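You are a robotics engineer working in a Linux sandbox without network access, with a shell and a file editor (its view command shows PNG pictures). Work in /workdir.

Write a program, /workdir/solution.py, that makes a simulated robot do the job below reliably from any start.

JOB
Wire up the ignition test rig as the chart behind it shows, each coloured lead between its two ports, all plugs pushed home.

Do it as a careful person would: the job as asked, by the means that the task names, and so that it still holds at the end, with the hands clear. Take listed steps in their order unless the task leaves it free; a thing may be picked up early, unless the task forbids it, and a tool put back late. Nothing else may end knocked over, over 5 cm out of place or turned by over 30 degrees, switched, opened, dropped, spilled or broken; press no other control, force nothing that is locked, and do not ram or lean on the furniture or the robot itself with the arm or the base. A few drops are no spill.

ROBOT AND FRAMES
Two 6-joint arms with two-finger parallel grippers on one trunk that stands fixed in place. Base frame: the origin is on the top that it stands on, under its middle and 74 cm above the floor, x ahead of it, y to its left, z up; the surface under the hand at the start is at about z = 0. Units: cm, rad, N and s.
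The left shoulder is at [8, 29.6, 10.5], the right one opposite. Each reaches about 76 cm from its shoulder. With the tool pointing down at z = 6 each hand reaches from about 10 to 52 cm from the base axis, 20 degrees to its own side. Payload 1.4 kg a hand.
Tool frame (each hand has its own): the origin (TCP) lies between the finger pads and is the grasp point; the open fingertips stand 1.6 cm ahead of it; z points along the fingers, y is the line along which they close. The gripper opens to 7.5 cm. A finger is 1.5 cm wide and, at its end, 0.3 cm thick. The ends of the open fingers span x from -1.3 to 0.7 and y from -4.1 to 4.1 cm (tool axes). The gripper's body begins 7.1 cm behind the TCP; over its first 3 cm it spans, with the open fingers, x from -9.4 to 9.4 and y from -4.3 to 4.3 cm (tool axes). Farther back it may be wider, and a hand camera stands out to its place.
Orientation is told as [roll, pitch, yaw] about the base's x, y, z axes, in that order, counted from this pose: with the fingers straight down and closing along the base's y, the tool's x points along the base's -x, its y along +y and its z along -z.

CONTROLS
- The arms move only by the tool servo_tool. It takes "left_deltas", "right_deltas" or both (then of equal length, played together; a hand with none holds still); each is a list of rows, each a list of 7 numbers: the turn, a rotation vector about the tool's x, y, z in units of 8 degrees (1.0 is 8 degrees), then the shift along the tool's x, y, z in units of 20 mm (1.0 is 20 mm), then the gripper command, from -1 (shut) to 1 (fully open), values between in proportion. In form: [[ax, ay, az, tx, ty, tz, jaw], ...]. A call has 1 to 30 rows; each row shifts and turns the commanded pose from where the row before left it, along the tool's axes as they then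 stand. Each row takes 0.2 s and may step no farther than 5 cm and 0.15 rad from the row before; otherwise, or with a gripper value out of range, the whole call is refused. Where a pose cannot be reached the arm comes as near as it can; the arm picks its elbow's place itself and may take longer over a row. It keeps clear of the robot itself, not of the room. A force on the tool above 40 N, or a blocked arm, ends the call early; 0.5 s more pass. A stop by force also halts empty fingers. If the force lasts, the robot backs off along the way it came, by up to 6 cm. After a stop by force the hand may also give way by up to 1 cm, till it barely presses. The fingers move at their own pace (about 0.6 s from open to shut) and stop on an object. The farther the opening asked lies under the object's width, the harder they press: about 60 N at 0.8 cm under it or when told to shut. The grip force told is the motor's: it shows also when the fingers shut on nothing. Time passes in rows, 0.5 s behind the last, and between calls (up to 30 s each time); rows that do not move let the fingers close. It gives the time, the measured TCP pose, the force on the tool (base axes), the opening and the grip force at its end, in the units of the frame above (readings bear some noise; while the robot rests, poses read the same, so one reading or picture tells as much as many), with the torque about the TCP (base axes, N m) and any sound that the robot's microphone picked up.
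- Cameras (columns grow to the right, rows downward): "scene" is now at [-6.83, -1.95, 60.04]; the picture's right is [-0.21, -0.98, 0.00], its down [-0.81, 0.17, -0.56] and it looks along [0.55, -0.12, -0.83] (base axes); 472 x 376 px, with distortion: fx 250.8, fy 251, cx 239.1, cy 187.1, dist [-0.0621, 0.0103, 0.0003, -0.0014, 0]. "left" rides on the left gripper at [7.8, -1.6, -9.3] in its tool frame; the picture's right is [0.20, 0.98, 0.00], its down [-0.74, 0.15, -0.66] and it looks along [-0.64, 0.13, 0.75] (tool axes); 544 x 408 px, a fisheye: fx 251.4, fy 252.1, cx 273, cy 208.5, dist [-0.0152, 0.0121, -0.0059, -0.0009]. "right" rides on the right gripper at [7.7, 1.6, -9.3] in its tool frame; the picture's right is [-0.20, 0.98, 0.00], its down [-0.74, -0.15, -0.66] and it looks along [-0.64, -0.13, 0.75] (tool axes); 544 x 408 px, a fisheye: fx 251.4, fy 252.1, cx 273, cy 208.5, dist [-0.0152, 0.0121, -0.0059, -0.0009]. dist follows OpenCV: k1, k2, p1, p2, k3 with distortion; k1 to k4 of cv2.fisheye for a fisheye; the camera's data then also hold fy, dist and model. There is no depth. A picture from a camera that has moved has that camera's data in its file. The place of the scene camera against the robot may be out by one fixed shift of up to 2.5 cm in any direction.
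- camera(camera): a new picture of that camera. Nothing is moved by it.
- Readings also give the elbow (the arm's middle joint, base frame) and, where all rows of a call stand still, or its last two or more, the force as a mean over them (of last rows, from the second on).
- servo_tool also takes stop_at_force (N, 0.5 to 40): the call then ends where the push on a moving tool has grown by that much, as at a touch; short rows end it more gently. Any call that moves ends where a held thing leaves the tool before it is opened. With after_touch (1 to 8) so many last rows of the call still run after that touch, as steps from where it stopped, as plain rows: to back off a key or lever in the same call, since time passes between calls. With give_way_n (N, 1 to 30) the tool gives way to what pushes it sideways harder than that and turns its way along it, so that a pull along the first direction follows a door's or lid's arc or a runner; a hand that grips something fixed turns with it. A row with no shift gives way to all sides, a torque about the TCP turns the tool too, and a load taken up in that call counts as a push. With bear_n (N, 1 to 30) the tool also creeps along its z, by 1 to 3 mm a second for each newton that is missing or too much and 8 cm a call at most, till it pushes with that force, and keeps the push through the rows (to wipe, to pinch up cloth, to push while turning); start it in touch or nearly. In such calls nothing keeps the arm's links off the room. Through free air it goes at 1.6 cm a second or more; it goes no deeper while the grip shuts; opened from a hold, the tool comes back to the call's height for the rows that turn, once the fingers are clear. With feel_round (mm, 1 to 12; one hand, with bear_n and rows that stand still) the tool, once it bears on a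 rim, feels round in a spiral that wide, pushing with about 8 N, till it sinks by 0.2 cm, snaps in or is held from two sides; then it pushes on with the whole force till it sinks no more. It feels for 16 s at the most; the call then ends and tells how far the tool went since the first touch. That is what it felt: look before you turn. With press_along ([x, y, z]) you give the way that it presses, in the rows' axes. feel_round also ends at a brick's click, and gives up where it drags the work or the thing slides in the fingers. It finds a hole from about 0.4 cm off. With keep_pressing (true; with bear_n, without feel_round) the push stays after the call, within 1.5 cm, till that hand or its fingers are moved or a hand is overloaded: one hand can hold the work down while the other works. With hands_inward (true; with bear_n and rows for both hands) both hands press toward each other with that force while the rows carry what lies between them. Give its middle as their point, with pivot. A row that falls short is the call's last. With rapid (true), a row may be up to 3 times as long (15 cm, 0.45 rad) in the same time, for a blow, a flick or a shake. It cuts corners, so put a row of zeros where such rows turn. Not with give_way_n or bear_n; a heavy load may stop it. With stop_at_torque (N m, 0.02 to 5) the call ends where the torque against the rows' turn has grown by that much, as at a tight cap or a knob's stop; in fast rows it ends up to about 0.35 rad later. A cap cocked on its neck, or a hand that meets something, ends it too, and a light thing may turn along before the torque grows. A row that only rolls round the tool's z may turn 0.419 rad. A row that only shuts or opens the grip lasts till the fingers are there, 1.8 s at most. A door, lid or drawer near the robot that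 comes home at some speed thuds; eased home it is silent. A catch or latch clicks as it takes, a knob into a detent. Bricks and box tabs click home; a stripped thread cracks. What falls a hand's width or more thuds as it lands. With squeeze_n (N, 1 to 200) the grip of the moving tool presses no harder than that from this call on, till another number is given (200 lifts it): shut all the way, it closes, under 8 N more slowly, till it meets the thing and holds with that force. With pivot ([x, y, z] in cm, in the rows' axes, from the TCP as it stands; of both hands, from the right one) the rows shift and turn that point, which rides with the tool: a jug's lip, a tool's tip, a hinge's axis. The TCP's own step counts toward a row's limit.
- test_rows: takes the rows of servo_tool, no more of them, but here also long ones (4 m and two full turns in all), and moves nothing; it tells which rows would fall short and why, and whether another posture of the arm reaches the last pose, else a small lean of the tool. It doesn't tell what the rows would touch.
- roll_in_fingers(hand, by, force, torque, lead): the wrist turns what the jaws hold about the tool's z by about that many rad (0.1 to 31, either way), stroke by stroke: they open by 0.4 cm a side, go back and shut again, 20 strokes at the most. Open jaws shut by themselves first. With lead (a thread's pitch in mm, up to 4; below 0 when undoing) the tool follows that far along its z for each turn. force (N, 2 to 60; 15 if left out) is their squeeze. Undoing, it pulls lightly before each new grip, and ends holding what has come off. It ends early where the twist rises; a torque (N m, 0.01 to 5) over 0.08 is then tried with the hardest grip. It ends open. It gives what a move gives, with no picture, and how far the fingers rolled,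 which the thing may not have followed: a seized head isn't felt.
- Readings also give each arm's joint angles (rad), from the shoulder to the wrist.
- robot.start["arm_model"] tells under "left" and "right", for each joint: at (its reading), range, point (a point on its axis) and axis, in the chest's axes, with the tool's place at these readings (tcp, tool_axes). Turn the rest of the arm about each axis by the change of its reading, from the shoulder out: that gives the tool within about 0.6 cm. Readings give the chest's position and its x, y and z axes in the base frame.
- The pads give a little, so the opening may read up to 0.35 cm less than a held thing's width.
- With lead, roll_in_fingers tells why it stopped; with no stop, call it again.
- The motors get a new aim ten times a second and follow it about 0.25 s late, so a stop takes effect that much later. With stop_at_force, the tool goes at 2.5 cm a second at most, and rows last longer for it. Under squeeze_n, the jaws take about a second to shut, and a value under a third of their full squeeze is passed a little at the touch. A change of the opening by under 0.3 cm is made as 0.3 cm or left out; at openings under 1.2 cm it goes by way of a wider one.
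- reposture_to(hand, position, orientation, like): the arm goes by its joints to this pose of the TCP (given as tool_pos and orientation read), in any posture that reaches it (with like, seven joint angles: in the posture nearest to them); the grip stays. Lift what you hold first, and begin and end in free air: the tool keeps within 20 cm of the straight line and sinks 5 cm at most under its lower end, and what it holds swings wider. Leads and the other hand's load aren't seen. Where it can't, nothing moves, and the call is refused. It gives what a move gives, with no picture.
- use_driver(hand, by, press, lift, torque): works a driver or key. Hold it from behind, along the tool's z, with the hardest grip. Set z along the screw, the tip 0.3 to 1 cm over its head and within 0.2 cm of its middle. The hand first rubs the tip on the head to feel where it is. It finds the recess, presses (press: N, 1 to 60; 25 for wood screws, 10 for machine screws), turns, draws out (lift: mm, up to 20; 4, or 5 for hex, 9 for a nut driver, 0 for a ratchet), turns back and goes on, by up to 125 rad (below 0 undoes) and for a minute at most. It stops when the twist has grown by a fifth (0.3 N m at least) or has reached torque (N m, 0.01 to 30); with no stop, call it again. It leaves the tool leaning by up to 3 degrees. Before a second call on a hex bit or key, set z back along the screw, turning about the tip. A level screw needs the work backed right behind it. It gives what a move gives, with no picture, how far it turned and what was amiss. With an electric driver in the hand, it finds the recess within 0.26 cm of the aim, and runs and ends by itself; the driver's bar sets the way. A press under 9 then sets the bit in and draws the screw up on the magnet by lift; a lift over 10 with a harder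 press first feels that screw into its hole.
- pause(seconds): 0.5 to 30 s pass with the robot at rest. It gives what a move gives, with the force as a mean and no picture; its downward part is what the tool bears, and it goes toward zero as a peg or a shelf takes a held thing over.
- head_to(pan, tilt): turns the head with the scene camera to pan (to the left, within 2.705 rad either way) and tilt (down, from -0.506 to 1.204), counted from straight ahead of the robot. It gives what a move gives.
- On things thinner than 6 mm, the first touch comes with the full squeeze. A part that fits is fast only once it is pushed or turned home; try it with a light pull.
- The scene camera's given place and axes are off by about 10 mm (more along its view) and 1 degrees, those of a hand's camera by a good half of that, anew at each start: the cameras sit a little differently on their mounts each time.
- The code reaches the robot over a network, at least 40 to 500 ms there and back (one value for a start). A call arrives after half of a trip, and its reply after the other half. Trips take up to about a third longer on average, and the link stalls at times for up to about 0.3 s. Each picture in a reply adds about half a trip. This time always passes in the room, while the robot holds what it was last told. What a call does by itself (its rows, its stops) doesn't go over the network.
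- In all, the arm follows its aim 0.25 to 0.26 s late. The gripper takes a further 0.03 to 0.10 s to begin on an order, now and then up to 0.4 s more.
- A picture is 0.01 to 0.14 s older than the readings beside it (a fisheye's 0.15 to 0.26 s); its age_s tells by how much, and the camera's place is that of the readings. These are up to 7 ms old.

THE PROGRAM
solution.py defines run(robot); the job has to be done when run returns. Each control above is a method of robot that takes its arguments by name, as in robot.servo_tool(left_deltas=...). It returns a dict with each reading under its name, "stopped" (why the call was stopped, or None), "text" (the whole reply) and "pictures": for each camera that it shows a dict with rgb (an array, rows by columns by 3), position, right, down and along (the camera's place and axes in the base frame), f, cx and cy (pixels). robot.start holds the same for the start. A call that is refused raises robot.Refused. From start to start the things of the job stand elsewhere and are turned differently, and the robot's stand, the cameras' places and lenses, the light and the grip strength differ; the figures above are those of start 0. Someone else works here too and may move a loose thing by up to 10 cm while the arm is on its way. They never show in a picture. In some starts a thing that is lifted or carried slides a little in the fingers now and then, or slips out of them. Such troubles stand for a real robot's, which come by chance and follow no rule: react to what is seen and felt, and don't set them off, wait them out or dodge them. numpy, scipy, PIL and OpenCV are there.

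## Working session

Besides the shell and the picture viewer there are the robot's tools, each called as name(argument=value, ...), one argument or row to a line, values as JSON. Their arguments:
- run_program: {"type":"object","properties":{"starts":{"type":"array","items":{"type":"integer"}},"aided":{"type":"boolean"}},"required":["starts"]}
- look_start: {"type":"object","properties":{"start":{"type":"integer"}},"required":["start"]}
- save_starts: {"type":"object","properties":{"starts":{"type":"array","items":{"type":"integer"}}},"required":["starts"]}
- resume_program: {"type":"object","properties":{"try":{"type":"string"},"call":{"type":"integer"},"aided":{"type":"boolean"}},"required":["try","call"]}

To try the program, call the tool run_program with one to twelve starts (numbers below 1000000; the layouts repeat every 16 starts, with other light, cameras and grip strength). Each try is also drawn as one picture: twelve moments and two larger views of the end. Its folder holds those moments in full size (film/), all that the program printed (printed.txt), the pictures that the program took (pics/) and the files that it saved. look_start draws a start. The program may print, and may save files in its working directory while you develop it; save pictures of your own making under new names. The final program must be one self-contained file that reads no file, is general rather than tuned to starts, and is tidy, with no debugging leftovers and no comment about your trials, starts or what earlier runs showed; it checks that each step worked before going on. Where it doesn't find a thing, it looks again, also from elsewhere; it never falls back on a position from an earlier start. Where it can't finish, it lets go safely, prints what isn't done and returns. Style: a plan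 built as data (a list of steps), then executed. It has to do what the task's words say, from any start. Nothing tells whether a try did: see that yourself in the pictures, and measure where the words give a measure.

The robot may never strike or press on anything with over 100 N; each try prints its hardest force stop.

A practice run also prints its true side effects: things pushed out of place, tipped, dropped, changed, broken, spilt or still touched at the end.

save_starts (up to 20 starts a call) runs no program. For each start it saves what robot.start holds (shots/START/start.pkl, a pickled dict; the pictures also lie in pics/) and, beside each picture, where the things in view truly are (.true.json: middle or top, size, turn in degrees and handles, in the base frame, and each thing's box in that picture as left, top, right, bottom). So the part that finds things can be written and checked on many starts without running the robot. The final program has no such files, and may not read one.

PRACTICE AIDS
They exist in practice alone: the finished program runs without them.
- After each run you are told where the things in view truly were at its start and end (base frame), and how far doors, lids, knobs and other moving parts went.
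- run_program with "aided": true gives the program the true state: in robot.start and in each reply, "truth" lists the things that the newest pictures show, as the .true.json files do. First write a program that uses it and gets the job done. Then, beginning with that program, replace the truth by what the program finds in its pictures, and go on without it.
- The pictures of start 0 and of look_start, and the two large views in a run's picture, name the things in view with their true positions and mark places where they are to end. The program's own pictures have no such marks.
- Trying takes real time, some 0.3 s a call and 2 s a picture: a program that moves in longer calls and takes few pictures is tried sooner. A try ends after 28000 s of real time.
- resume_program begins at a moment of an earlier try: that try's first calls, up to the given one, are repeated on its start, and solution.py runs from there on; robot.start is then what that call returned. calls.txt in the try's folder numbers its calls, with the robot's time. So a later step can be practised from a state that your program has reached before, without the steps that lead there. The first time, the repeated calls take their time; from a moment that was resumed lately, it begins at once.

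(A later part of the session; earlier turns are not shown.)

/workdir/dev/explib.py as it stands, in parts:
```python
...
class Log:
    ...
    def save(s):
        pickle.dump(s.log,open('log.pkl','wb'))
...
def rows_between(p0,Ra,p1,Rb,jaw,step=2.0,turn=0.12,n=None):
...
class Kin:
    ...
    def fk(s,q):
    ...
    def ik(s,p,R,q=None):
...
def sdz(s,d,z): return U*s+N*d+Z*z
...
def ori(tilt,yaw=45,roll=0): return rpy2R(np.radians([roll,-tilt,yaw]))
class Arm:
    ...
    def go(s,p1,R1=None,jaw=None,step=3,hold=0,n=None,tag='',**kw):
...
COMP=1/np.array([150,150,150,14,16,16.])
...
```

resume_program(
  try="005_start0",
  call=30,
  aided=true,
)

```text
start 0: the program ran to its end; ended at 92 s after 61 calls; force stops 0; side effects: yellow lead b is still touched; picture: runs/008_start0/film.png
truly, at the start (base frame, cm): red lead middle [15.0, -10.8, 0.4]; red plug middle [15.6, -1.2, 0.6], turned -58.0 degrees; red plug middle [24.1, -12.9, 0.7], turned -45.0 degrees; yellow lead middle [16.1, -11.9, 0.4]; yellow plug middle [12.3, 4.7, 0.6], turned -45.0 degrees; yellow plug middle [32.7, -15.4, 0.6], turned -46.0 degrees; green lead middle [35.4, -41.3, 0.2]; green plug middle [32.3, -24.5, 0.6], turned -47.0 degrees; green plug middle [51.9, -45.8, 0.6], turned -47.0 degrees; white lead middle [48.7, -40.1, 0.3]; white plug middle [45.3, -30.7, 0.6], turned -33.0 degrees; white plug middle [58.7, -39.5, 0.6], turned -33.0 degrees
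truly, at the end (base frame, cm): red lead middle [17.4, -10.8, 0.5]; red plug middle [15.6, -1.3, 0.6], turned -46.0 degrees; red plug middle [27.4, -11.6, 0.8], turned -41.0 degrees; yellow lead middle [19.5, -11.3, 1.2]; yellow plug middle [12.4, 4.5, 0.6], turned -33.0 degrees; yellow plug middle [37.9, -13.3, 4.3], turned -45.0 degrees; green lead middle [35.4, -41.3, 0.2]; green plug middle [32.3, -24.5, 0.6], turned -47.0 degrees; white lead middle [48.7, -40.1, 0.3]; white plug middle [45.3, -30.7, 0.6], turned -33.0 degrees; white plug middle [58.7, -39.5, 0.6], turned -33.0 degrees
2  16.97  4.3 ] 45.0 89 [3.6, 4.9]
       at [0.05 0.62 0.14] [-0.5  0.5  0.4] meanF [ -4.2 -16.8  -2. ] M [-0.11 -0.1  -0.04]
F14 0 -0.4 66.8 None []
    plug 35 [36.2  16.97  4.2 ] 44.0 89 [3.6, 4.9]
       at [-0.12  0.65  0.13] [-0.4 -1.  -0.2] meanF [ 3.3 -9.7  1. ] M [-0.32  0.09  0.  ]
F14 0 0 68.7 None []
    plug 37 [36.2  16.97  4.2 ] 45.0 89 [3.6, 4.9]
       at [-0.06  0.63  0.11] [-0.4 -0.4 -0.3] meanF [ -2.9 -17.2  -0.7] M [-0.08 -0.1  -0.02]
F18 0 0 70.6 None []
    plug 39 [36.2  17.11  4.3 ] 45.0 89 [3.6, 4.9]
       at [-0.04  0.77  0.21] [-0.2 -0.2 -0.1] meanF [ -2.5 -18.1  -6.2] M [-0.13 -0.08  0.01]
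F18 -0.25 0 72.6 None [('heard', 'snap')]
    plug 41 [36.2  17.25  4.2 ] 45.0 89 [3.6, 4.9]
       at [-0.02  0.96  0.17] [-0.1 -0.2 -0. ] meanF [ -2.5 -18.5  -2.6] M [-0.25 -0.05  0.02]
F18 0.25 0 74.5 None []
    plug 43 [36.2  17.25  4.3 ] 45.0 88 [3.6, 5.0]
       at [-0.02  1.03  0.27] [-0.6 -0.4  0. ] meanF [ -2.7 -17.6 -12.9] M [-0.16 -0.04  0.08]
F18 0 0.4 76.4 None []
    plug 45 [36.2  17.39  4.3 ] 45.0 88 [3.6, 5.0]
       at [0.04 1.09 0.21] [-0.6  0.5  0.2] meanF [ -4.5 -20.8  -4. ] M [-0.13 -0.09  0.05]
F18 0 -0.4 78.4 None []
    plug 47 [36.2  17.39  4.3 ] 45.0 88 [3.6, 5.0]
       at [-0.11  1.12  0.23] [-0.8 -1.3 -0.1] meanF [  3.5 -12.1  -0.2] M [-0.36  0.02  0.06]
F18 0 0 80.3 None []
    plug 49 [36.2  17.39  4.3 ] 45.0 88 [3.6, 4.9]
       at [-0.06  1.11  0.18] [-0.7 -0.4 -0. ] meanF [ -3.6 -22.5  -1.5] M [-0.01 -0.15  0.07]
F22 0 0 82.3 None []
    plug 51 [36.2  17.39  4.3 ] 45.0 88 [3.6, 4.9]
       at [-0.03  1.19  0.3 ] [-0.4 -0.5  0. ] meanF [  0.5 -21.3  -2.7] M [-0.11  0.    0.09]
F22 -0.25 0 84.2 None []
    plug 53 [36.2  17.39  4.3 ] 45.0 88 [3.6, 4.9]
       at [-0.05  1.18  0.25] [-0.4 -0.5  0.1] meanF [  1.5 -23.    3.4] M [-0.09  0.06  0.12]
F22 0.25 0 86.2 None []
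    plug 55 [36.2  17.39  4.3 ] 45.0 88 [3.6, 5.0]
       at [-0.04  1.21  0.35] [-0.7 -0.9  0. ] meanF [ -1.  -22.  -10.8] M [ 0.02 -0.04  0.15]
F22 0 0.4 88.1 None []
    plug 57 [36.2  17.39  4.3 ] 45.0 88 [3.6, 5.0]
       at [0.03 1.22 0.28] [-0.8 -0.1  0.2] meanF [ -4.5 -24.4  -5.4] M [ 0.01 -0.18 -0.03]
F22 0 -0.4 90.0 None []
    plug 59 [36.2  17.39  4.3 ] 45.0 88 [3.6, 5.0]
       at [-0.1   1.23  0.33] [-0.9 -1.5  0.2] meanF [  4.8 -16.1  -2.3] M [-0.15  0.13  0.11]
F22 0 0 92.0 None []
    plug 61 [36.2  17.39  4.3 ] 45.0 88 [3.6, 5.0]
       at [-0.01  1.21  0.27] [-0.9 -1.   0.2] meanF [ -3.2 -25.4  -2.4] M [ 0.06 -0.16  0.05]
```

```bash
cd /workdir; R=$(ls runs | tail -1); cat runs/$R/printed.txt | paste - - - | tr -s ' \t' ' ' | cut -c1-220
```

```text
F6 0 0 35.8 None [] plug 3 [36.2 16.4 4.2] 45.0 90 [3.6, 4.9] at [ 0.06 -0.12 0.02] [0.1 0. 0.2] meanF [-1.5 -3.9 -5.6] M [-0.08 -0.06 0.01]
F6 -0.25 0 37.8 None [] plug 5 [36.2 16.83 4.2 ] 45.0 90 [3.6, 4.8] at [-0.03 0.2 -0.11] [0.4 0.1 0.3] meanF [-1. -6.5 2. ] M [-0.1 -0.01 0.01]
F6 0.25 0 39.7 None [] plug 7 [36.2 16.83 4.2 ] 45.0 89 [3.6, 4.9] at [-0.02 0.26 0.03] [-0.3 0.2 0.3] meanF [-1.9 -6.6 -7.5] M [-0.12 0.01 0.02]
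F6 0 0.4 41.6 None [] plug 9 [36.2 16.83 4.2 ] 45.0 89 [3.6, 4.9] at [ 0.13 0.22 -0.02] [-0.4 0.8 0.2] meanF [-3.6 -9.2 0.1] M [ 0.01 -0.07 0.04]
F6 0 -0.4 43.6 None [] plug 11 [36.2 16.83 4.2 ] 45.0 89 [3.6, 4.9] at [-0.13 0.3 -0.02] [-0.5 -0.4 -0.1] meanF [ 2.6 -2.5 1.5] M [-0.13 0.02 0. ]
F6 0 0 45.5 None [] plug 13 [36.2 16.83 4.2 ] 45.0 89 [3.6, 4.9] at [-0.06 0.3 -0.03] [-0.4 0.1 -0.1] meanF [-2.5 -9.5 -0.1] M [-0.03 -0.1 -0.02]
F10 0 0 47.4 None [] plug 15 [36.2 16.83 4.2 ] 45.0 89 [3.6, 4.9] at [-0.04 0.36 0.06] [-0.2 -0. 0. ] meanF [ 0.3 -5.8 -1.3] M [-0.27 -0. 0. ]
F10 -0.25 0 49.3 None [] plug 17 [36.2 16.83 4.2 ] 45.0 89 [3.6, 4.9] at [-0.02 0.42 0.03] [-0.2 0.1 0.1] meanF [ -1.4 -10.9 2.5] M [-0.18 -0.01 0. ]
F10 0.25 0 51.3 None [] plug 19 [36.2 16.83 4.3 ] 45.0 89 [3.6, 4.9] at [-0.05 0.48 0.12] [-0.3 -0.1 0.1] meanF [ -1.8 -10.1 -9.1] M [-0.15 -0.04 0.06]
F10 0 0.4 53.2 None [] plug 21 [36.27 16.9 4.2 ] 45.0 89 [3.6, 4.9] at [0.02 0.42 0.05] [-0.2 0.7 0.2] meanF [ -4.2 -13.3 -0.3] M [-0.04 -0.07 0.03]
F10 0 -0.4 55.2 None [] plug 23 [36.13 16.9 4.2 ] 45.0 89 [3.6, 4.9] at [-0.14 0.47 0.06] [-0.4 -0.9 -0.2] meanF [ 2.9 -7.2 0.6] M [-0.19 0.05 0.01]
F10 0 0 57.1 None [] plug 25 [36.13 16.9 4.2 ] 45.0 89 [3.6, 4.9] at [-0.07 0.47 0.04] [-0.3 -0.3 -0.1] meanF [ -2.8 -12.1 -1. ] M [-0.1 -0.08 -0.01]
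F14 0 0 59.1 None [] plug 27 [36.2 16.97 4.2 ] 45.0 89 [3.6, 4.9] at [-0.04 0.58 0.16] [-0.2 -0.4 0. ] meanF [ -1.7 -15.7 -4.9] M [-0.1 0. 0.03]
F14 -0.25 0 61.0 None [] plug 29 [36.2 16.97 4.2 ] 45.0 89 [3.6, 4.9] at [-0.07 0.61 0.1 ] [-0.3 -0.4 0.1] meanF [ -1.4 -18. 1.3] M [-0.06 -0.02 0. ]
F14 0.25 0 62.9 None [] plug 31 [36.2 16.97 4.3 ] 45.0 88 [3.6, 4.9] at [-0.04 0.65 0.23] [-0.6 -0.4 -0. ] meanF [ -0.3 -11.4 -9.1] M [-0.16 0.04 0.01]
F14 0 0.4 64.9 None [] plug 33 [36.2 16.97 4.3 ] 45.0 89 [3.6, 4.9] at [0.05 0.62 0.14] [-0.5 0.5 0.4] meanF [ -4.2 -16.8 -2. ] M [-0.11 -0.1 -0.04]
F14 0 -0.4 66.8 None [] plug 35 [36.2 16.97 4.2 ] 44.0 89 [3.6, 4.9] at [-0.12 0.65 0.13] [-0.4 -1. -0.2] meanF [ 3.3 -9.7 1. ] M [-0.32 0.09 0. ]
F14 0 0 68.7 None [] plug 37 [36.2 16.97 4.2 ] 45.0 89 [3.6, 4.9] at [-0.06 0.63 0.11] [-0.4 -0.4 -0.3] meanF [ -2.9 -17.2 -0.7] M [-0.08 -0.1 -0.02]
F18 0 0 70.6 None [] plug 39 [36.2 17.11 4.3 ] 45.0 89 [3.6, 4.9] at [-0.04 0.77 0.21] [-0.2 -0.2 -0.1] meanF [ -2.5 -18.1 -6.2] M [-0.13 -0.08 0.01]
F18 -0.25 0 72.6 None [('heard', 'snap')] plug 41 [36.2 17.25 4.2 ] 45.0 89 [3.6, 4.9] at [-0.02 0.96 0.17] [-0.1 -0.2 -0. ] meanF [ -2.5 -18.5 -2.6] M [-0.25 -0.05 0.02]
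F18 0.25 0 74.5 None [] plug 43 [36.2 17.25 4.3 ] 45.0 88 [3.6, 5.0] at [-0.02 1.03 0.27] [-0.6 -0.4 0. ] meanF [ -2.7 -17.6 -12.9] M [-0.16 -0.04 0.08]
F18 0 0.4 76.4 None [] plug 45 [36.2 17.39 4.3 ] 45.0 88 [3.6, 5.0] at [0.04 1.09 0.21] [-0.6 0.5 0.2] meanF [ -4.5 -20.8 -4. ] M [-0.13 -0.09 0.05]
F18 0 -0.4 78.4 None [] plug 47 [36.2 17.39 4.3 ] 45.0 88 [3.6, 5.0] at [-0.11 1.12 0.23] [-0.8 -1.3 -0.1] meanF [ 3.5 -12.1 -0.2] M [-0.36 0.02 0.06]
F18 0 0 80.3 None [] plug 49 [36.2 17.39 4.3 ] 45.0 88 [3.6, 4.9] at [-0.06 1.11 0.18] [-0.7 -0.4 -0. ] meanF [ -3.6 -22.5 -1.5] M [-0.01 -0.15 0.07]
F22 0 0 82.3 None [] plug 51 [36.2 17.39 4.3 ] 45.0 88 [3.6, 4.9] at [-0.03 1.19 0.3 ] [-0.4 -0.5 0. ] meanF [ 0.5 -21.3 -2.7] M [-0.11 0. 0.09]
F22 -0.25 0 84.2 None [] plug 53 [36.2 17.39 4.3 ] 45.0 88 [3.6, 4.9] at [-0.05 1.18 0.25] [-0.4 -0.5 0.1] meanF [ 1.5 -23. 3.4] M [-0.09 0.06 0.12]
F22 0.25 0 86.2 None [] plug 55 [36.2 17.39 4.3 ] 45.0 88 [3.6, 5.0] at [-0.04 1.21 0.35] [-0.7 -0.9 0. ] meanF [ -1. -22. -10.8] M [ 0.02 -0.04 0.15]
F22 0 0.4 88.1 None [] plug 57 [36.2 17.39 4.3 ] 45.0 88 [3.6, 5.0] at [0.03 1.22 0.28] [-0.8 -0.1 0.2] meanF [ -4.5 -24.4 -5.4] M [ 0.01 -0.18 -0.03]
F22 0 -0.4 90.0 None [] plug 59 [36.2 17.39 4.3 ] 45.0 88 [3.6, 5.0] at [-0.1 1.23 0.33] [-0.9 -1.5 0.2] meanF [ 4.8 -16.1 -2.3] M [-0.15 0.13 0.11]
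F22 0 0 92.0 None [] plug 61 [36.2 17.39 4.3 ] 45.0 88 [3.6, 5.0] at [-0.01 1.21 0.27] [-0.9 -1. 0.2] meanF [ -3.2 -25.4 -2.4] M [ 0.06 -0.16 0.05]
```

```bash
cd /workdir/dev; cat > allplugs.py <<'EOF'
import json,numpy as np
def allplugs(s):
    seen={}
    for c in ['scene','left','right']:
        for t in json.load(open(f'/workdir/shots/{s}/pics/000_{c}.true.json'))['things']:
            if 'plug' in t['name']: seen[(t['name'],tuple(t['centre']))]=(t['name'].split()[0],t['centre'],t['yaw']+90)
    out=list(seen.values())
    for col,L in (('green',29),('white',16)):
        g=[o for o in out if o[0]==col]
        if len(g)==1:
            y=np.radians(g[0][2]-90); out.append((col,[round(g[0][1][0]+L*np.cos(y),1),round(g[0][1][1]+L*np.sin(y),1),0.6],g[0][2]))
    return out
EOF
cat > t7.py <<'EOF'
from explib import *
from allplugs import *
K=Kin(pickle.load(open('../shots/0/start.pkl','rb')))
def ori2(t,y,ro): return Rot.from_euler('z',y,degrees=True).as_matrix()@Rot.from_euler('x',ro,degrees=True).as_matrix()@ori(t,0)
cases=[]
for s in range(16):
    for col,c,y in allplugs(s):
        res=None
        for ro in (0,-5,-10,-15,-20,-25):
            R=ori2(40,y,ro); dirn=np.array([np.cos(np.radians(y)),np.sin(np.radians(y)),0])
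            g=np.array(c)-0.5*dirn+[0,0,-0.5]-R@[0.5,0,1.6]
            q,e,m=K.ik(g,R); q2,e2,m2=K.ik(g+[0,0,5],R)
            if max(e,e2)<0.01 and min(m,m2)>0.15: res=ro;break
        r=np.hypot(c[0]-6,c[1]+30)
        if res!=0 or r<26: print(s,col,c,y,round(r,1),res,q.round(2),round(min(m,m2),2))
        cases.append((s,col,g.round(2).tolist(),y,res or 0))
open('cases.py','w').write('CASES='+repr(cases)+'\n')
for s in (9,13,24,36.2,43.8,54.5,65.5,69.5):
    for t in (40,55):
        R=ori(t); q,e,m=K.ik(sdz(s,17.0,3.8)-R@[0.5,0,1.6],R); J=K.fk(q)[2]
        print(s,t,q.round(2),round(m,2),round(e,3),'defl@25N',np.degrees(COMP*(J[:3].T@N*25)/100).round(1))
EOF
python3 t7.py
```

```text
0 red [24.1, -12.9, 0.7] 45.0 24.9 0 [ 0.74 -0.53  2.76  0.21  1.54 -0.03] 0.29
1 red [30.2, -23.9, 0.6] 20.0 25.0 0 [ 0.2  -0.52  2.76  0.21  1.47 -0.12] 0.29
1 green [62.5, -44.1, 0.6] 56.0 58.2 -15 [-0.37  0.95  0.97  0.8   0.95 -1.3 ] 0.54
2 yellow [30.1, -21.5, 0.6] 45.0 25.6 0 [ 0.14 -0.4   2.68  0.27  1.17 -0.52] 0.37
2 green [np.float64(60.1), np.float64(-48.0), 0.6] 48.0 57.0 -10 [-0.45  0.94  0.95  0.86  0.95 -1.23] 0.48
3 red [26.9, -16.6, 0.6] 24.0 24.8 0 [ 0.65 -0.52  2.76  0.22  1.72  0.18] 0.3
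4 yellow [30.4, -30.8, 0.6] 23.0 24.4 0 [-0.24 -0.46  2.72  0.3   1.17 -0.52] 0.34
4 green [27.1, -26.0, 0.6] 43.0 21.5 0 [-0.12 -0.56  2.74  0.46  1.06 -0.74] 0.31
5 red [20.1, -12.1, 0.6] 37.0 22.8 0 [ 1.05 -0.62  2.79  0.31  1.83  0.32] 0.26
5 yellow [27.3, -30.2, 0.6] 6.0 21.3 0 [-0.08 -0.75  2.84  0.37  1.45 -0.14] 0.22
6 red [15.4, -8.1, 0.6] 69.0 23.8 0 [ 1.14 -0.59  2.79  0.25  1.53 -0.05] 0.26
7 green [30.7, -33.1, 0.6] 64.0 24.9 0 [-0.47 -0.01  2.33  0.84  0.87 -1.59] 0.47
7 green [np.float64(56.8), np.float64(-45.8), 0.6] 64.0 53.2 -10 [-0.46  0.93  0.95  1.08  0.87 -1.58] 0.25
8 red [16.0, -19.3, 0.6] 69.0 14.6 0 [ 0.38 -1.09  2.86  0.85  1.08 -0.69] 0.19
8 red [30.9, -25.1, 0.6] 69.0 25.4 0 [-0.14 -0.13  2.44  0.64  0.89 -1.27] 0.61
8 green [59.8, -42.7, 0.6] 51.0 55.3 -5 [-0.37  0.93  0.96  0.92  0.94 -1.18] 0.41
9 red [23.7, -15.2, 0.6] 42.0 23.1 0 [ 0.68 -0.64  2.81  0.28  1.53 -0.04] 0.25
9 green [26.1, -27.5, 0.6] 82.0 20.3 0 [-0.3  -0.13  2.44  0.96  0.88 -1.78] 0.28
9 green [53.6, -34.2, 0.6] 78.0 47.8 -5 [-0.27  0.8   1.19  1.12  0.87 -1.65] 0.24
10 red [20.0, -13.1, 0.7] 27.0 21.9 0 [ 1.11 -0.62  2.77  0.39  1.96  0.52] 0.28
10 red [27.2, -27.6, 0.6] 25.0 21.3 0 [-0.09 -0.69  2.81  0.39  1.24 -0.42] 0.24
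11 green [np.float64(62.1), np.float64(-46.4), 0.6] 55.0 58.4 -15 [-0.41  0.97  0.91  0.85  0.94 -1.33] 0.48
12 red [23.1, -11.8, 0.6] 7.0 25.0 0 [ 1.1  -0.32  2.61  0.41  2.13  0.85] 0.45
12 red [25.0, -27.5, 0.6] 9.0 19.2 0 [ 0.11 -0.92  2.87  0.49  1.54 -0.04] 0.18
13 red [17.7, -11.6, 0.6] 45.0 21.8 0 [ 1.14 -0.69  2.82  0.35  1.8   0.28] 0.24
13 red [29.4, -23.4, 0.6] 39.0 24.3 0 [ 0.08 -0.48  2.73  0.29  1.2  -0.49] 0.33
13 green [np.float64(61.4), np.float64(-46.9), 0.6] 41.0 57.9 -5 [-0.42  1.01  0.82  0.9   0.98 -1.04] 0.4
14 red [21.3, -11.0, 0.6] 11.0 24.4 0 [ 1.19 -0.34  2.62  0.43  2.14  0.87] 0.43
14 red [24.4, -26.7, 0.6] 11.0 18.7 0 [ 0.17 -0.96  2.88  0.52  1.55 -0.02] 0.17
15 red [13.0, -5.0, 0.6] 59.0 26.0 0 [ 1.42 -0.43  2.71  0.2   1.82  0.31] 0.34
15 green [58.1, -48.3, 0.6] 45.0 55.2 -5 [-0.48  0.93  0.96  0.92  0.94 -1.18] 0.41
9 40 [1.35 0.05 2.17 0.31 1.92 0.45] 0.89 0.0 defl@25N [ -1.6  -0.4  -2.5 -18.7   6.1   0. ]
9 55 [ 1.43 -0.05  2.44 -0.1   2.09  0.41] 0.62 0.0 defl@25N [ -1.6  -0.4  -2.4 -14.7   4.7   0. ]
13 40 [ 1.23 -0.03  2.25  0.27  1.85  0.35] 0.8 0.0 defl@25N [ -1.2  -0.4  -2.7 -19.8   4.8   0. ]
13 55 [ 1.3  -0.14  2.53 -0.14  1.99  0.32] 0.53 0.0 defl@25N [ -1.2  -0.4  -2.6 -15.8   3.7   0. ]
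24 40 [ 0.84 -0.15  2.37  0.22  1.61  0.04] 0.69 0.0 defl@25N [ -0.1  -0.5  -3.  -21.7   0.6   0. ]
24 55 [ 0.85 -0.29  2.66 -0.18  1.63  0.04] 0.4 0.001 defl@25N [ -0.1  -0.5  -2.9 -17.8   0.4   0. ]
36.2 40 [ 0.39 -0.06  2.28  0.26  1.32 -0.31] 0.77 0.0 defl@25N [  1.   -0.5  -2.8 -20.3  -4.2   0. ]
36.2 55 [ 0.33 -0.18  2.56 -0.15  1.2  -0.27] 0.49 0.0 defl@25N [  1.   -0.5  -2.7 -16.2  -3.2   0. ]
43.8 40 [ 0.17  0.09  2.12  0.33  1.19 -0.5 ] 0.94 0.0 defl@25N [  1.8  -0.4  -2.5 -18.1  -6.6   0. ]
43.8 55 [ 0.09 -0.01  2.39 -0.07  1.02 -0.45] 0.67 0.0 defl@25N [  1.8  -0.4  -2.3 -14.2  -5.1   0. ]
54.5 40 [-0.05  0.36  1.76  0.51  1.07 -0.71] 1.03 0.0 defl@25N [  2.8  -0.3  -1.9 -15.   -9.1   0. ]
54.5 55 [-0.14  0.28  2.02  0.13  0.86 -0.65] 0.82 0.0 defl@25N [  2.8  -0.3  -1.8 -11.5  -7.1   0. ]
65.5 40 [-0.21  0.73  1.18  0.8   1.   -0.87] 0.74 0.0 defl@25N [  3.8  -0.3  -1.3 -12.4 -10.6   0. ]
65.5 55 [-0.29  0.62  1.49  0.42  0.77 -0.81] 0.73 0.001 defl@25N [ 3.8 -0.2 -1.2 -9.4 -8.5  0. ]
69.5 40 [-0.25  0.92  0.84  0.98  0.98 -0.91] 0.56 0.0 defl@25N [  4.2  -0.3  -1.  -11.6 -11.    0. ]
69.5 55 [-0.32  0.77  1.23  0.57  0.75 -0.86] 0.71 0.0 defl@25N [ 4.2 -0.2 -1.  -8.8 -8.9  0. ]
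```

```bash
cd /workdir; cat >> dev/explib.py <<'EOF'
def ori2(t,y,ro=0): return Rot.from_euler('z',y,degrees=True).as_matrix()@Rot.from_euler('x',ro,degrees=True).as_matrix()@ori(t,0)
EOF
cat > dev/e8.py <<'EOF'
def run(robot):
    r=Log(robot); a=Arm(r)
    try:
        a.go(sdz(35,11,11),ori(40),jaw=-0.2)
        for s,col,g,y,ro in CASES:
            g=np.array(g)
            for t in (40,30,20,10):
                R=ori2(t,y,ro); gg=g+ori2(40,y,ro)@[0.5,0,1.6]-R@[0.5,0,1.6]
                rows=rows_between(a.p,a.R,gg+[0,0,5],R,-0.2,n=1)+rows_between(gg+[0,0,5],R,gg,R,-0.2,n=1)
                rep=r.test_rows(right_deltas=rows)
                if 'every row is in reach' in rep['text']:
                    if t!=40: print('   ok at',t)
                    break
                print(s,col,g,y,ro,t,rep['text'][:260])
        print(rep)
    finally:
        r.save()
EOF
cat dev/explib.py dev/cases.py dev/e8.py > solution.py
```

```text
(no output)
```

run_program(
  starts=[0],
)

```text
start 0: the program ran to its end; ended at 48 s after 170 calls; force stops 0; side effects: none; picture: runs/009_start0/film.png
truly, at the start (base frame, cm): red lead middle [15.0, -10.8, 0.4]; red plug middle [15.6, -1.2, 0.6], turned -58.0 degrees; red plug middle [24.1, -12.9, 0.7], turned -45.0 degrees; yellow lead middle [16.1, -11.9, 0.4]; yellow plug middle [12.3, 4.7, 0.6], turned -45.0 degrees; yellow plug middle [32.7, -15.4, 0.6], turned -46.0 degrees; green lead middle [35.4, -41.3, 0.2]; green plug middle [32.3, -24.5, 0.6], turned -47.0 degrees; green plug middle [51.9, -45.8, 0.6], turned -47.0 degrees; white lead middle [48.7, -40.1, 0.3]; white plug middle [45.3, -30.7, 0.6], turned -33.0 degrees; white plug middle [58.7, -39.5, 0.6], turned -33.0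 degrees
truly, at the end (base frame, cm): red lead middle [15.0, -10.8, 0.4]; red plug middle [15.6, -1.2, 0.6], turned -58.0 degrees; red plug middle [24.1, -12.9, 0.7], turned -45.0 degrees; yellow lead middle [16.1, -11.9, 0.4]; yellow plug middle [12.3, 4.7, 0.6], turned -45.0 degrees; yellow plug middle [32.7, -15.4, 0.6], turned -46.0 degrees; green lead middle [35.4, -41.3, 0.2]; green plug middle [32.3, -24.5, 0.6], turned -47.0 degrees; white lead middle [48.7, -40.1, 0.3]; white plug middle [45.3, -30.7, 0.6], turned -33.0 degrees; white plug middle [58.7, -39.5, 0.6], turned -33.0 degrees
eaches the last pose from here; it does with the tool turned by [-0.367, 0.314, -0.192] rad about the base axes)
12 red [ 23.87 -27.68   1.65] 9.0 0 20 right hand would fall short: row 1, 2 (row 1: the arm would meet the robot's body; short by 1.1 cm and 0.052 rad; no clear posture reaches the last pose from here; it does with the tool turned by [-0.244, -0.035, -0.087] rad about the base axes)
   ok at 10
13 red [ 16.89 -12.41   1.65] 45.0 0 40 right hand would fall short: row 2 (row 2: the arm would meet the robot's body; short by 3.0 cm and 0.0 rad; no clear posture reaches the last pose from here; it does with the tool turned by [-0.192, 0.192, 0.0] rad about the base axes)
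13 red [ 16.89 -12.41   1.65] 45.0 0 30 right hand would fall short: row 2 (row 2: the arm would meet the robot's body; short by 0.8 cm and 0.0 rad; no clear posture reaches the last pose from here; it does with the tool turned by [-0.244, 0.017, -0.087] rad about the base axes)
   ok at 20
14 red [ 23.28 -26.92   1.65] 11.0 0 40 right hand would fall short: row 1, 2 (row 1: the arm would meet the robot's body; short by 5.4 cm and 0.244 rad; no clear posture reaches the last pose from here; it does with the tool turned by [-0.105, -0.209, -0.122] rad about the base axes)
14 red [ 23.28 -26.92   1.65] 11.0 0 30 right hand would fall short: row 1, 2 (row 1: the arm would meet the robot's body; short by 4.5 cm and 0.192 rad; no clear posture reaches the last pose from here; it does with the tool turned by [-0.384, 0.297, -0.192] rad about the base axes)
14 red [ 23.28 -26.92   1.65] 11.0 0 20 right hand would fall short: row 1, 2 (row 1: the arm would meet the robot's body; short by 1.7 cm and 0.087 rad; no clear posture reaches the last pose from here; it does with the tool turned by [-0.209, 0.157, -0.07] rad about the base axes)
14 red [ 23.28 -26.92   1.65] 11.0 0 10 right hand would fall short: row 2 (row 2: the arm would meet the robot's body; short by 1.4 cm and 0.0 rad; no clear posture reaches the last pose from here; it does with the tool turned by [-0.262, -0.052, -0.052] rad about the base axes)
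15 yellow [10.32  2.16  1.65] 47.0 0 40 right hand would fall short: row 2 (row 2: the arm would meet the robot's body; short by 1.4 cm and 0.0 rad; no clear posture reaches the last pose from here; it does with the tool turned by [-0.192, 0.175, 0.0] rad about the base axes)
   ok at 30
{'stopped': None, 'text': 'every row is in reach', 'every row is in reach': '', 'pictures': {}}
```

```bash
cd /workdir; R=$(ls runs | tail -1); cat runs/$R/printed.txt | cut -c1-250
```

```text
 t=2.5 cmd [35. 11. 11.] err [ 0.11 -0.1   0.  ] [-0.3 -0.2 -0.1] F [1.8 2.3 2.2] op 3.0 0.1 {}
0 yellow [11.49  3.89  1.65] 45.0 0 40 right hand would fall short: row 1, 2 (row 1: the arm would meet the robot's body; short by 0.3 cm and 0.0 rad; no clear posture reaches the last pose from here; it does with the tool turned by [-0.035, 0.227, 0
0 yellow [11.49  3.89  1.65] 45.0 0 30 right hand would fall short: row 2 (row 2: the arm would meet the robot's body; short by 3.7 cm and 0.0 rad; no clear posture reaches the last pose from here; it does with the tool turned by [-0.017, 0.244, 0.08
0 yellow [11.49  3.89  1.65] 45.0 0 20 right hand would fall short: row 2 (row 2: the arm would meet the robot's body; short by 2.6 cm and 0.0 rad; no clear posture reaches the last pose from here; it does with the tool turned by [-0.192, 0.192, 0.0]
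   ok at 10
1 yellow [11.26  5.82  1.65] 43.0 0 40 right hand would fall short: row 1, 2 (row 1: the arm would meet the robot's body; short by 2.9 cm and 0.0 rad; no clear posture reaches the last pose from here; it does with the tool turned by [-0.052, 0.471, 0
1 yellow [11.26  5.82  1.65] 43.0 0 30 right hand would fall short: row 1, 2 (row 1: the arm would meet the robot's body; short by 1.4 cm and 0.0 rad; no clear posture reaches the last pose from here; it does with the tool turned by [-0.349, 0.384, 0
1 yellow [11.26  5.82  1.65] 43.0 0 20 right hand would fall short: row 1, 2 (row 1: the arm would meet the robot's body; short by 0.7 cm and 0.0 rad; no clear posture reaches the last pose from here; it does with the tool turned by [-0.175, 0.192, 0
   ok at 10
2 yellow [ 8.89 -1.71  1.65] 45.0 0 40 right hand would fall short: row 2 (row 2: the arm would meet the robot's body; short by 1.7 cm and 0.0 rad; no clear posture reaches the last pose from here; it does with the tool turned by [-0.035, 0.227, 0.12
2 yellow [ 8.89 -1.71  1.65] 45.0 0 30 right hand would fall short: row 2 (row 2: the arm would meet the robot's body; short by 0.8 cm and 0.0 rad; no clear posture reaches the last pose from here; it does with the tool turned by [-0.192, 0.192, 0.0]
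   ok at 20
5 red [ 9.26 -0.46  1.65] 35.0 0 40 right hand would fall short: row 2 (row 2: the arm would meet the robot's body; short by 3.6 cm and 0.0 rad; no clear posture reaches the last pose from here; it does with the tool turned by [-0.157, 0.209, 0.0] ra
   ok at 30
5 red [ 19.19 -12.79   1.65] 37.0 0 40 right hand would fall short: row 2 (row 2: the arm would meet the robot's body; short by 3.0 cm and 0.0 rad; no clear posture reaches the last pose from here; it does with the tool turned by [-0.157, -0.122, -0.
5 red [ 19.19 -12.79   1.65] 37.0 0 30 right hand would fall short: row 2 (row 2: the arm would meet the robot's body; short by 0.5 cm and 0.0 rad; no clear posture reaches the last pose from here; it does with the tool turned by [-0.175, -0.14, -0.1
   ok at 20
5 yellow [ 26.16 -30.32   1.65] 6.0 0 40 right hand would fall short: row 1, 2 (row 1: the arm would meet the robot's body; short by 3.9 cm and 0.175 rad; another posture of the arm reaches the last pose)
5 yellow [ 26.16 -30.32   1.65] 6.0 0 30 right hand would fall short: row 1, 2 (row 1: the arm would meet the robot's body; short by 2.1 cm and 0.087 rad; another posture of the arm reaches the last pose)
   ok at 20
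6 red [14.99 -9.17  1.65] 69.0 0 40 right hand would fall short: row 2 (row 2: the arm would meet the robot's body; short by 3.0 cm and 0.0 rad; no clear posture reaches the last pose from here; it does with the tool turned by [-0.244, 0.087, 0.0] ra
6 red [14.99 -9.17  1.65] 69.0 0 30 right hand would fall short: row 2 (row 2: the arm would meet the robot's body; short by 0.6 cm and 0.0 rad; no clear posture reaches the last pose from here; it does with the tool turned by [-0.227, -0.087, -0.087
   ok at 20
7 yellow [11.29  5.79  1.65] 45.0 0 40 right hand would fall short: row 1, 2 (row 1: the arm would meet the robot's body; short by 2.4 cm and 0.0 rad; no clear posture reaches the last pose from here; it does with the tool turned by [-0.07, 0.471, 0.
7 yellow [11.29  5.79  1.65] 45.0 0 30 right hand would fall short: row 1, 2 (row 1: the arm would meet the robot's body; short by 0.9 cm and 0.0 rad; no clear posture reaches the last pose from here; it does with the tool turned by [0.157, 0.157, 0.
7 yellow [11.29  5.79  1.65] 45.0 0 20 right hand would fall short: row 2 (row 2: the arm would meet the robot's body; short by 4.9 cm and 0.0 rad; no clear posture reaches the last pose from here; it does with the tool turned by [-0.192, 0.192, 0.0]
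   ok at 10
8 red [ 15.59 -20.37   1.65] 69.0 0 40 right hand would fall short: row 1, 2 (row 1: the arm would meet the robot's body; short by 7.8 cm and 0.192 rad; no clear posture reaches the last pose from here; it does with the tool turned by [0.07, 0.192, 0
8 red [ 15.59 -20.37   1.65] 69.0 0 30 right hand would fall short: row 1, 2 (row 1: the arm would meet the robot's body; short by 6.5 cm and 0.157 rad; no clear posture reaches the last pose from here; it does with the tool turned by [0.087, 0.209, 
8 red [ 15.59 -20.37   1.65] 69.0 0 20 right hand would fall short: row 1, 2 (row 1: the arm would meet the robot's body; short by 4.7 cm and 0.14 rad; no clear posture reaches the last pose from here; it does with the tool turned by [-0.227, 0.454, 
8 red [ 15.59 -20.37   1.65] 69.0 0 10 right hand would fall short: row 1, 2 (row 1: the arm would meet the robot's body; short by 2.9 cm and 0.105 rad; no clear posture reaches the last pose from here; it does with the tool turned by [-0.489, 0.192,
8 yellow [10.59  5.29  1.65] 45.0 0 40 right hand would fall short: row 1, 2 (row 1: the arm would meet the robot's body; short by 2.3 cm and 0.0 rad; no clear posture reaches the last pose from here; it does with the tool turned by [-0.07, 0.471, 0.
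8 yellow [10.59  5.29  1.65] 45.0 0 30 right hand would fall short: row 1, 2 (row 1: the arm would meet the robot's body; short by 1.0 cm and 0.0 rad; no clear posture reaches the last pose from here; it does with the tool turned by [0.157, 0.157, 0.
8 yellow [10.59  5.29  1.65] 45.0 0 20 right hand would fall short: row 1, 2 (row 1: the arm would meet the robot's body; short by 0.6 cm and 0.0 rad; no clear posture reaches the last pose from here; it does with the tool turned by [-0.192, 0.192, 0
8 yellow [10.59  5.29  1.65] 45.0 0 10 right hand would fall short: row 2 (row 2: the arm would meet the robot's body; short by 1.9 cm and 0.0 rad; no clear posture reaches the last pose from here; it does with the tool turned by [-0.262, 0.0, -0.035
9 red [ 22.85 -15.97   1.65] 42.0 0 40 right hand would fall short: row 2 (row 2: the arm would meet the robot's body; short by 2.0 cm and 0.0 rad; no clear posture reaches the last pose from here; it does with the tool turned by [-0.175, 0.192, 0.0]
   ok at 30
9 yellow [ 8.29 -2.2   1.65] 52.0 0 40 right hand would fall short: row 2 (row 2: the arm would meet the robot's body; short by 2.0 cm and 0.0 rad; no clear posture reaches the last pose from here; it does with the tool turned by [-0.052, 0.227, 0.12
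9 yellow [ 8.29 -2.2   1.65] 52.0 0 30 right hand would fall short: row 2 (row 2: the arm would meet the robot's body; short by 1.4 cm and 0.0 rad; no clear posture reaches the last pose from here; it does with the tool turned by [-0.052, 0.244, 0.08
9 yellow [ 8.29 -2.2   1.65] 52.0 0 20 right hand would fall short: row 2 (row 2: the arm would meet the robot's body; short by 0.6 cm and 0.0 rad; no clear posture reaches the last pose from here; it does with the tool turned by [-0.209, 0.157, 0.0]
   ok at 10
10 red [ 18.98 -13.62   1.75] 27.0 0 40 right hand would fall short: row 2 (row 2: the arm would meet the robot's body; short by 2.7 cm and 0.0 rad; no clear posture reaches the last pose from here; it does with the tool turned by [-0.175, -0.087, -0
   ok at 30
10 red [ 26.16 -28.08   1.65] 25.0 0 40 right hand would fall short: row 1, 2 (row 1: the arm would meet the robot's body; short by 2.3 cm and 0.07 rad; another posture of the arm reaches the last pose)
10 red [ 26.16 -28.08   1.65] 25.0 0 30 right hand would fall short: row 2 (row 2: the arm would meet the robot's body; short by 4.9 cm and 0.0 rad; another posture of the arm reaches the last pose)
   ok at 20
10 yellow [15.19  2.21  1.65] 37.0 0 40 right hand would fall short: row 2 (row 2: the arm would meet the robot's body; short by 1.6 cm and 0.0 rad; no clear posture reaches the last pose from here; it does with the tool turned by [-0.157, 0.209, 0.0
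   ok at 30
12 red [ 23.87 -27.68   1.65] 9.0 0 40 right hand would fall short: row 1, 2 (row 1: the arm would meet the robot's body; short by 5.4 cm and 0.227 rad; no clear posture reaches the last pose from here; it does with the tool turned by [-0.105, -0.209
12 red [ 23.87 -27.68   1.65] 9.0 0 30 right hand would fall short: row 1, 2 (row 1: the arm would meet the robot's body; short by 4.3 cm and 0.192 rad; no clear posture reaches the last pose from here; it does with the tool turned by [-0.367, 0.314,
12 red [ 23.87 -27.68   1.65] 9.0 0 20 right hand would fall short: row 1, 2 (row 1: the arm would meet the robot's body; short by 1.1 cm and 0.052 rad; no clear posture reaches the last pose from here; it does with the tool turned by [-0.244, -0.035
   ok at 10
13 red [ 16.89 -12.41   1.65] 45.0 0 40 right hand would fall short: row 2 (row 2: the arm would meet the robot's body; short by 3.0 cm and 0.0 rad; no clear posture reaches the last pose from here; it does with the tool turned by [-0.192, 0.192, 0.0
13 red [ 16.89 -12.41   1.65] 45.0 0 30 right hand would fall short: row 2 (row 2: the arm would meet the robot's body; short by 0.8 cm and 0.0 rad; no clear posture reaches the last pose from here; it does with the tool turned by [-0.244, 0.017, -0.
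   ok at 20
14 red [ 23.28 -26.92   1.65] 11.0 0 40 right hand would fall short: row 1, 2 (row 1: the arm would meet the robot's body; short by 5.4 cm and 0.244 rad; no clear posture reaches the last pose from here; it does with the tool turned by [-0.105, -0.20
14 red [ 23.28 -26.92   1.65] 11.0 0 30 right hand would fall short: row 1, 2 (row 1: the arm would meet the robot's body; short by 4.5 cm and 0.192 rad; no clear posture reaches the last pose from here; it does with the tool turned by [-0.384, 0.297
14 red [ 23.28 -26.92   1.65] 11.0 0 20 right hand would fall short: row 1, 2 (row 1: the arm would meet the robot's body; short by 1.7 cm and 0.087 rad; no clear posture reaches the last pose from here; it does with the tool turned by [-0.209, 0.157
14 red [ 23.28 -26.92   1.65] 11.0 0 10 right hand would fall short: row 2 (row 2: the arm would meet the robot's body; short by 1.4 cm and 0.0 rad; no clear posture reaches the last pose from here; it does with the tool turned by [-0.262, -0.052, -0
15 yellow [10.32  2.16  1.65] 47.0 0 40 right hand would fall short: row 2 (row 2: the arm would meet the robot's body; short by 1.4 cm and 0.0 rad; no clear posture reaches the last pose from here; it does with the tool turned by [-0.192, 0.175, 0.0
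   ok at 30
{'stopped': None, 'text': 'every row is in reach', 'every row is in reach': '', 'pictures': {}}
```

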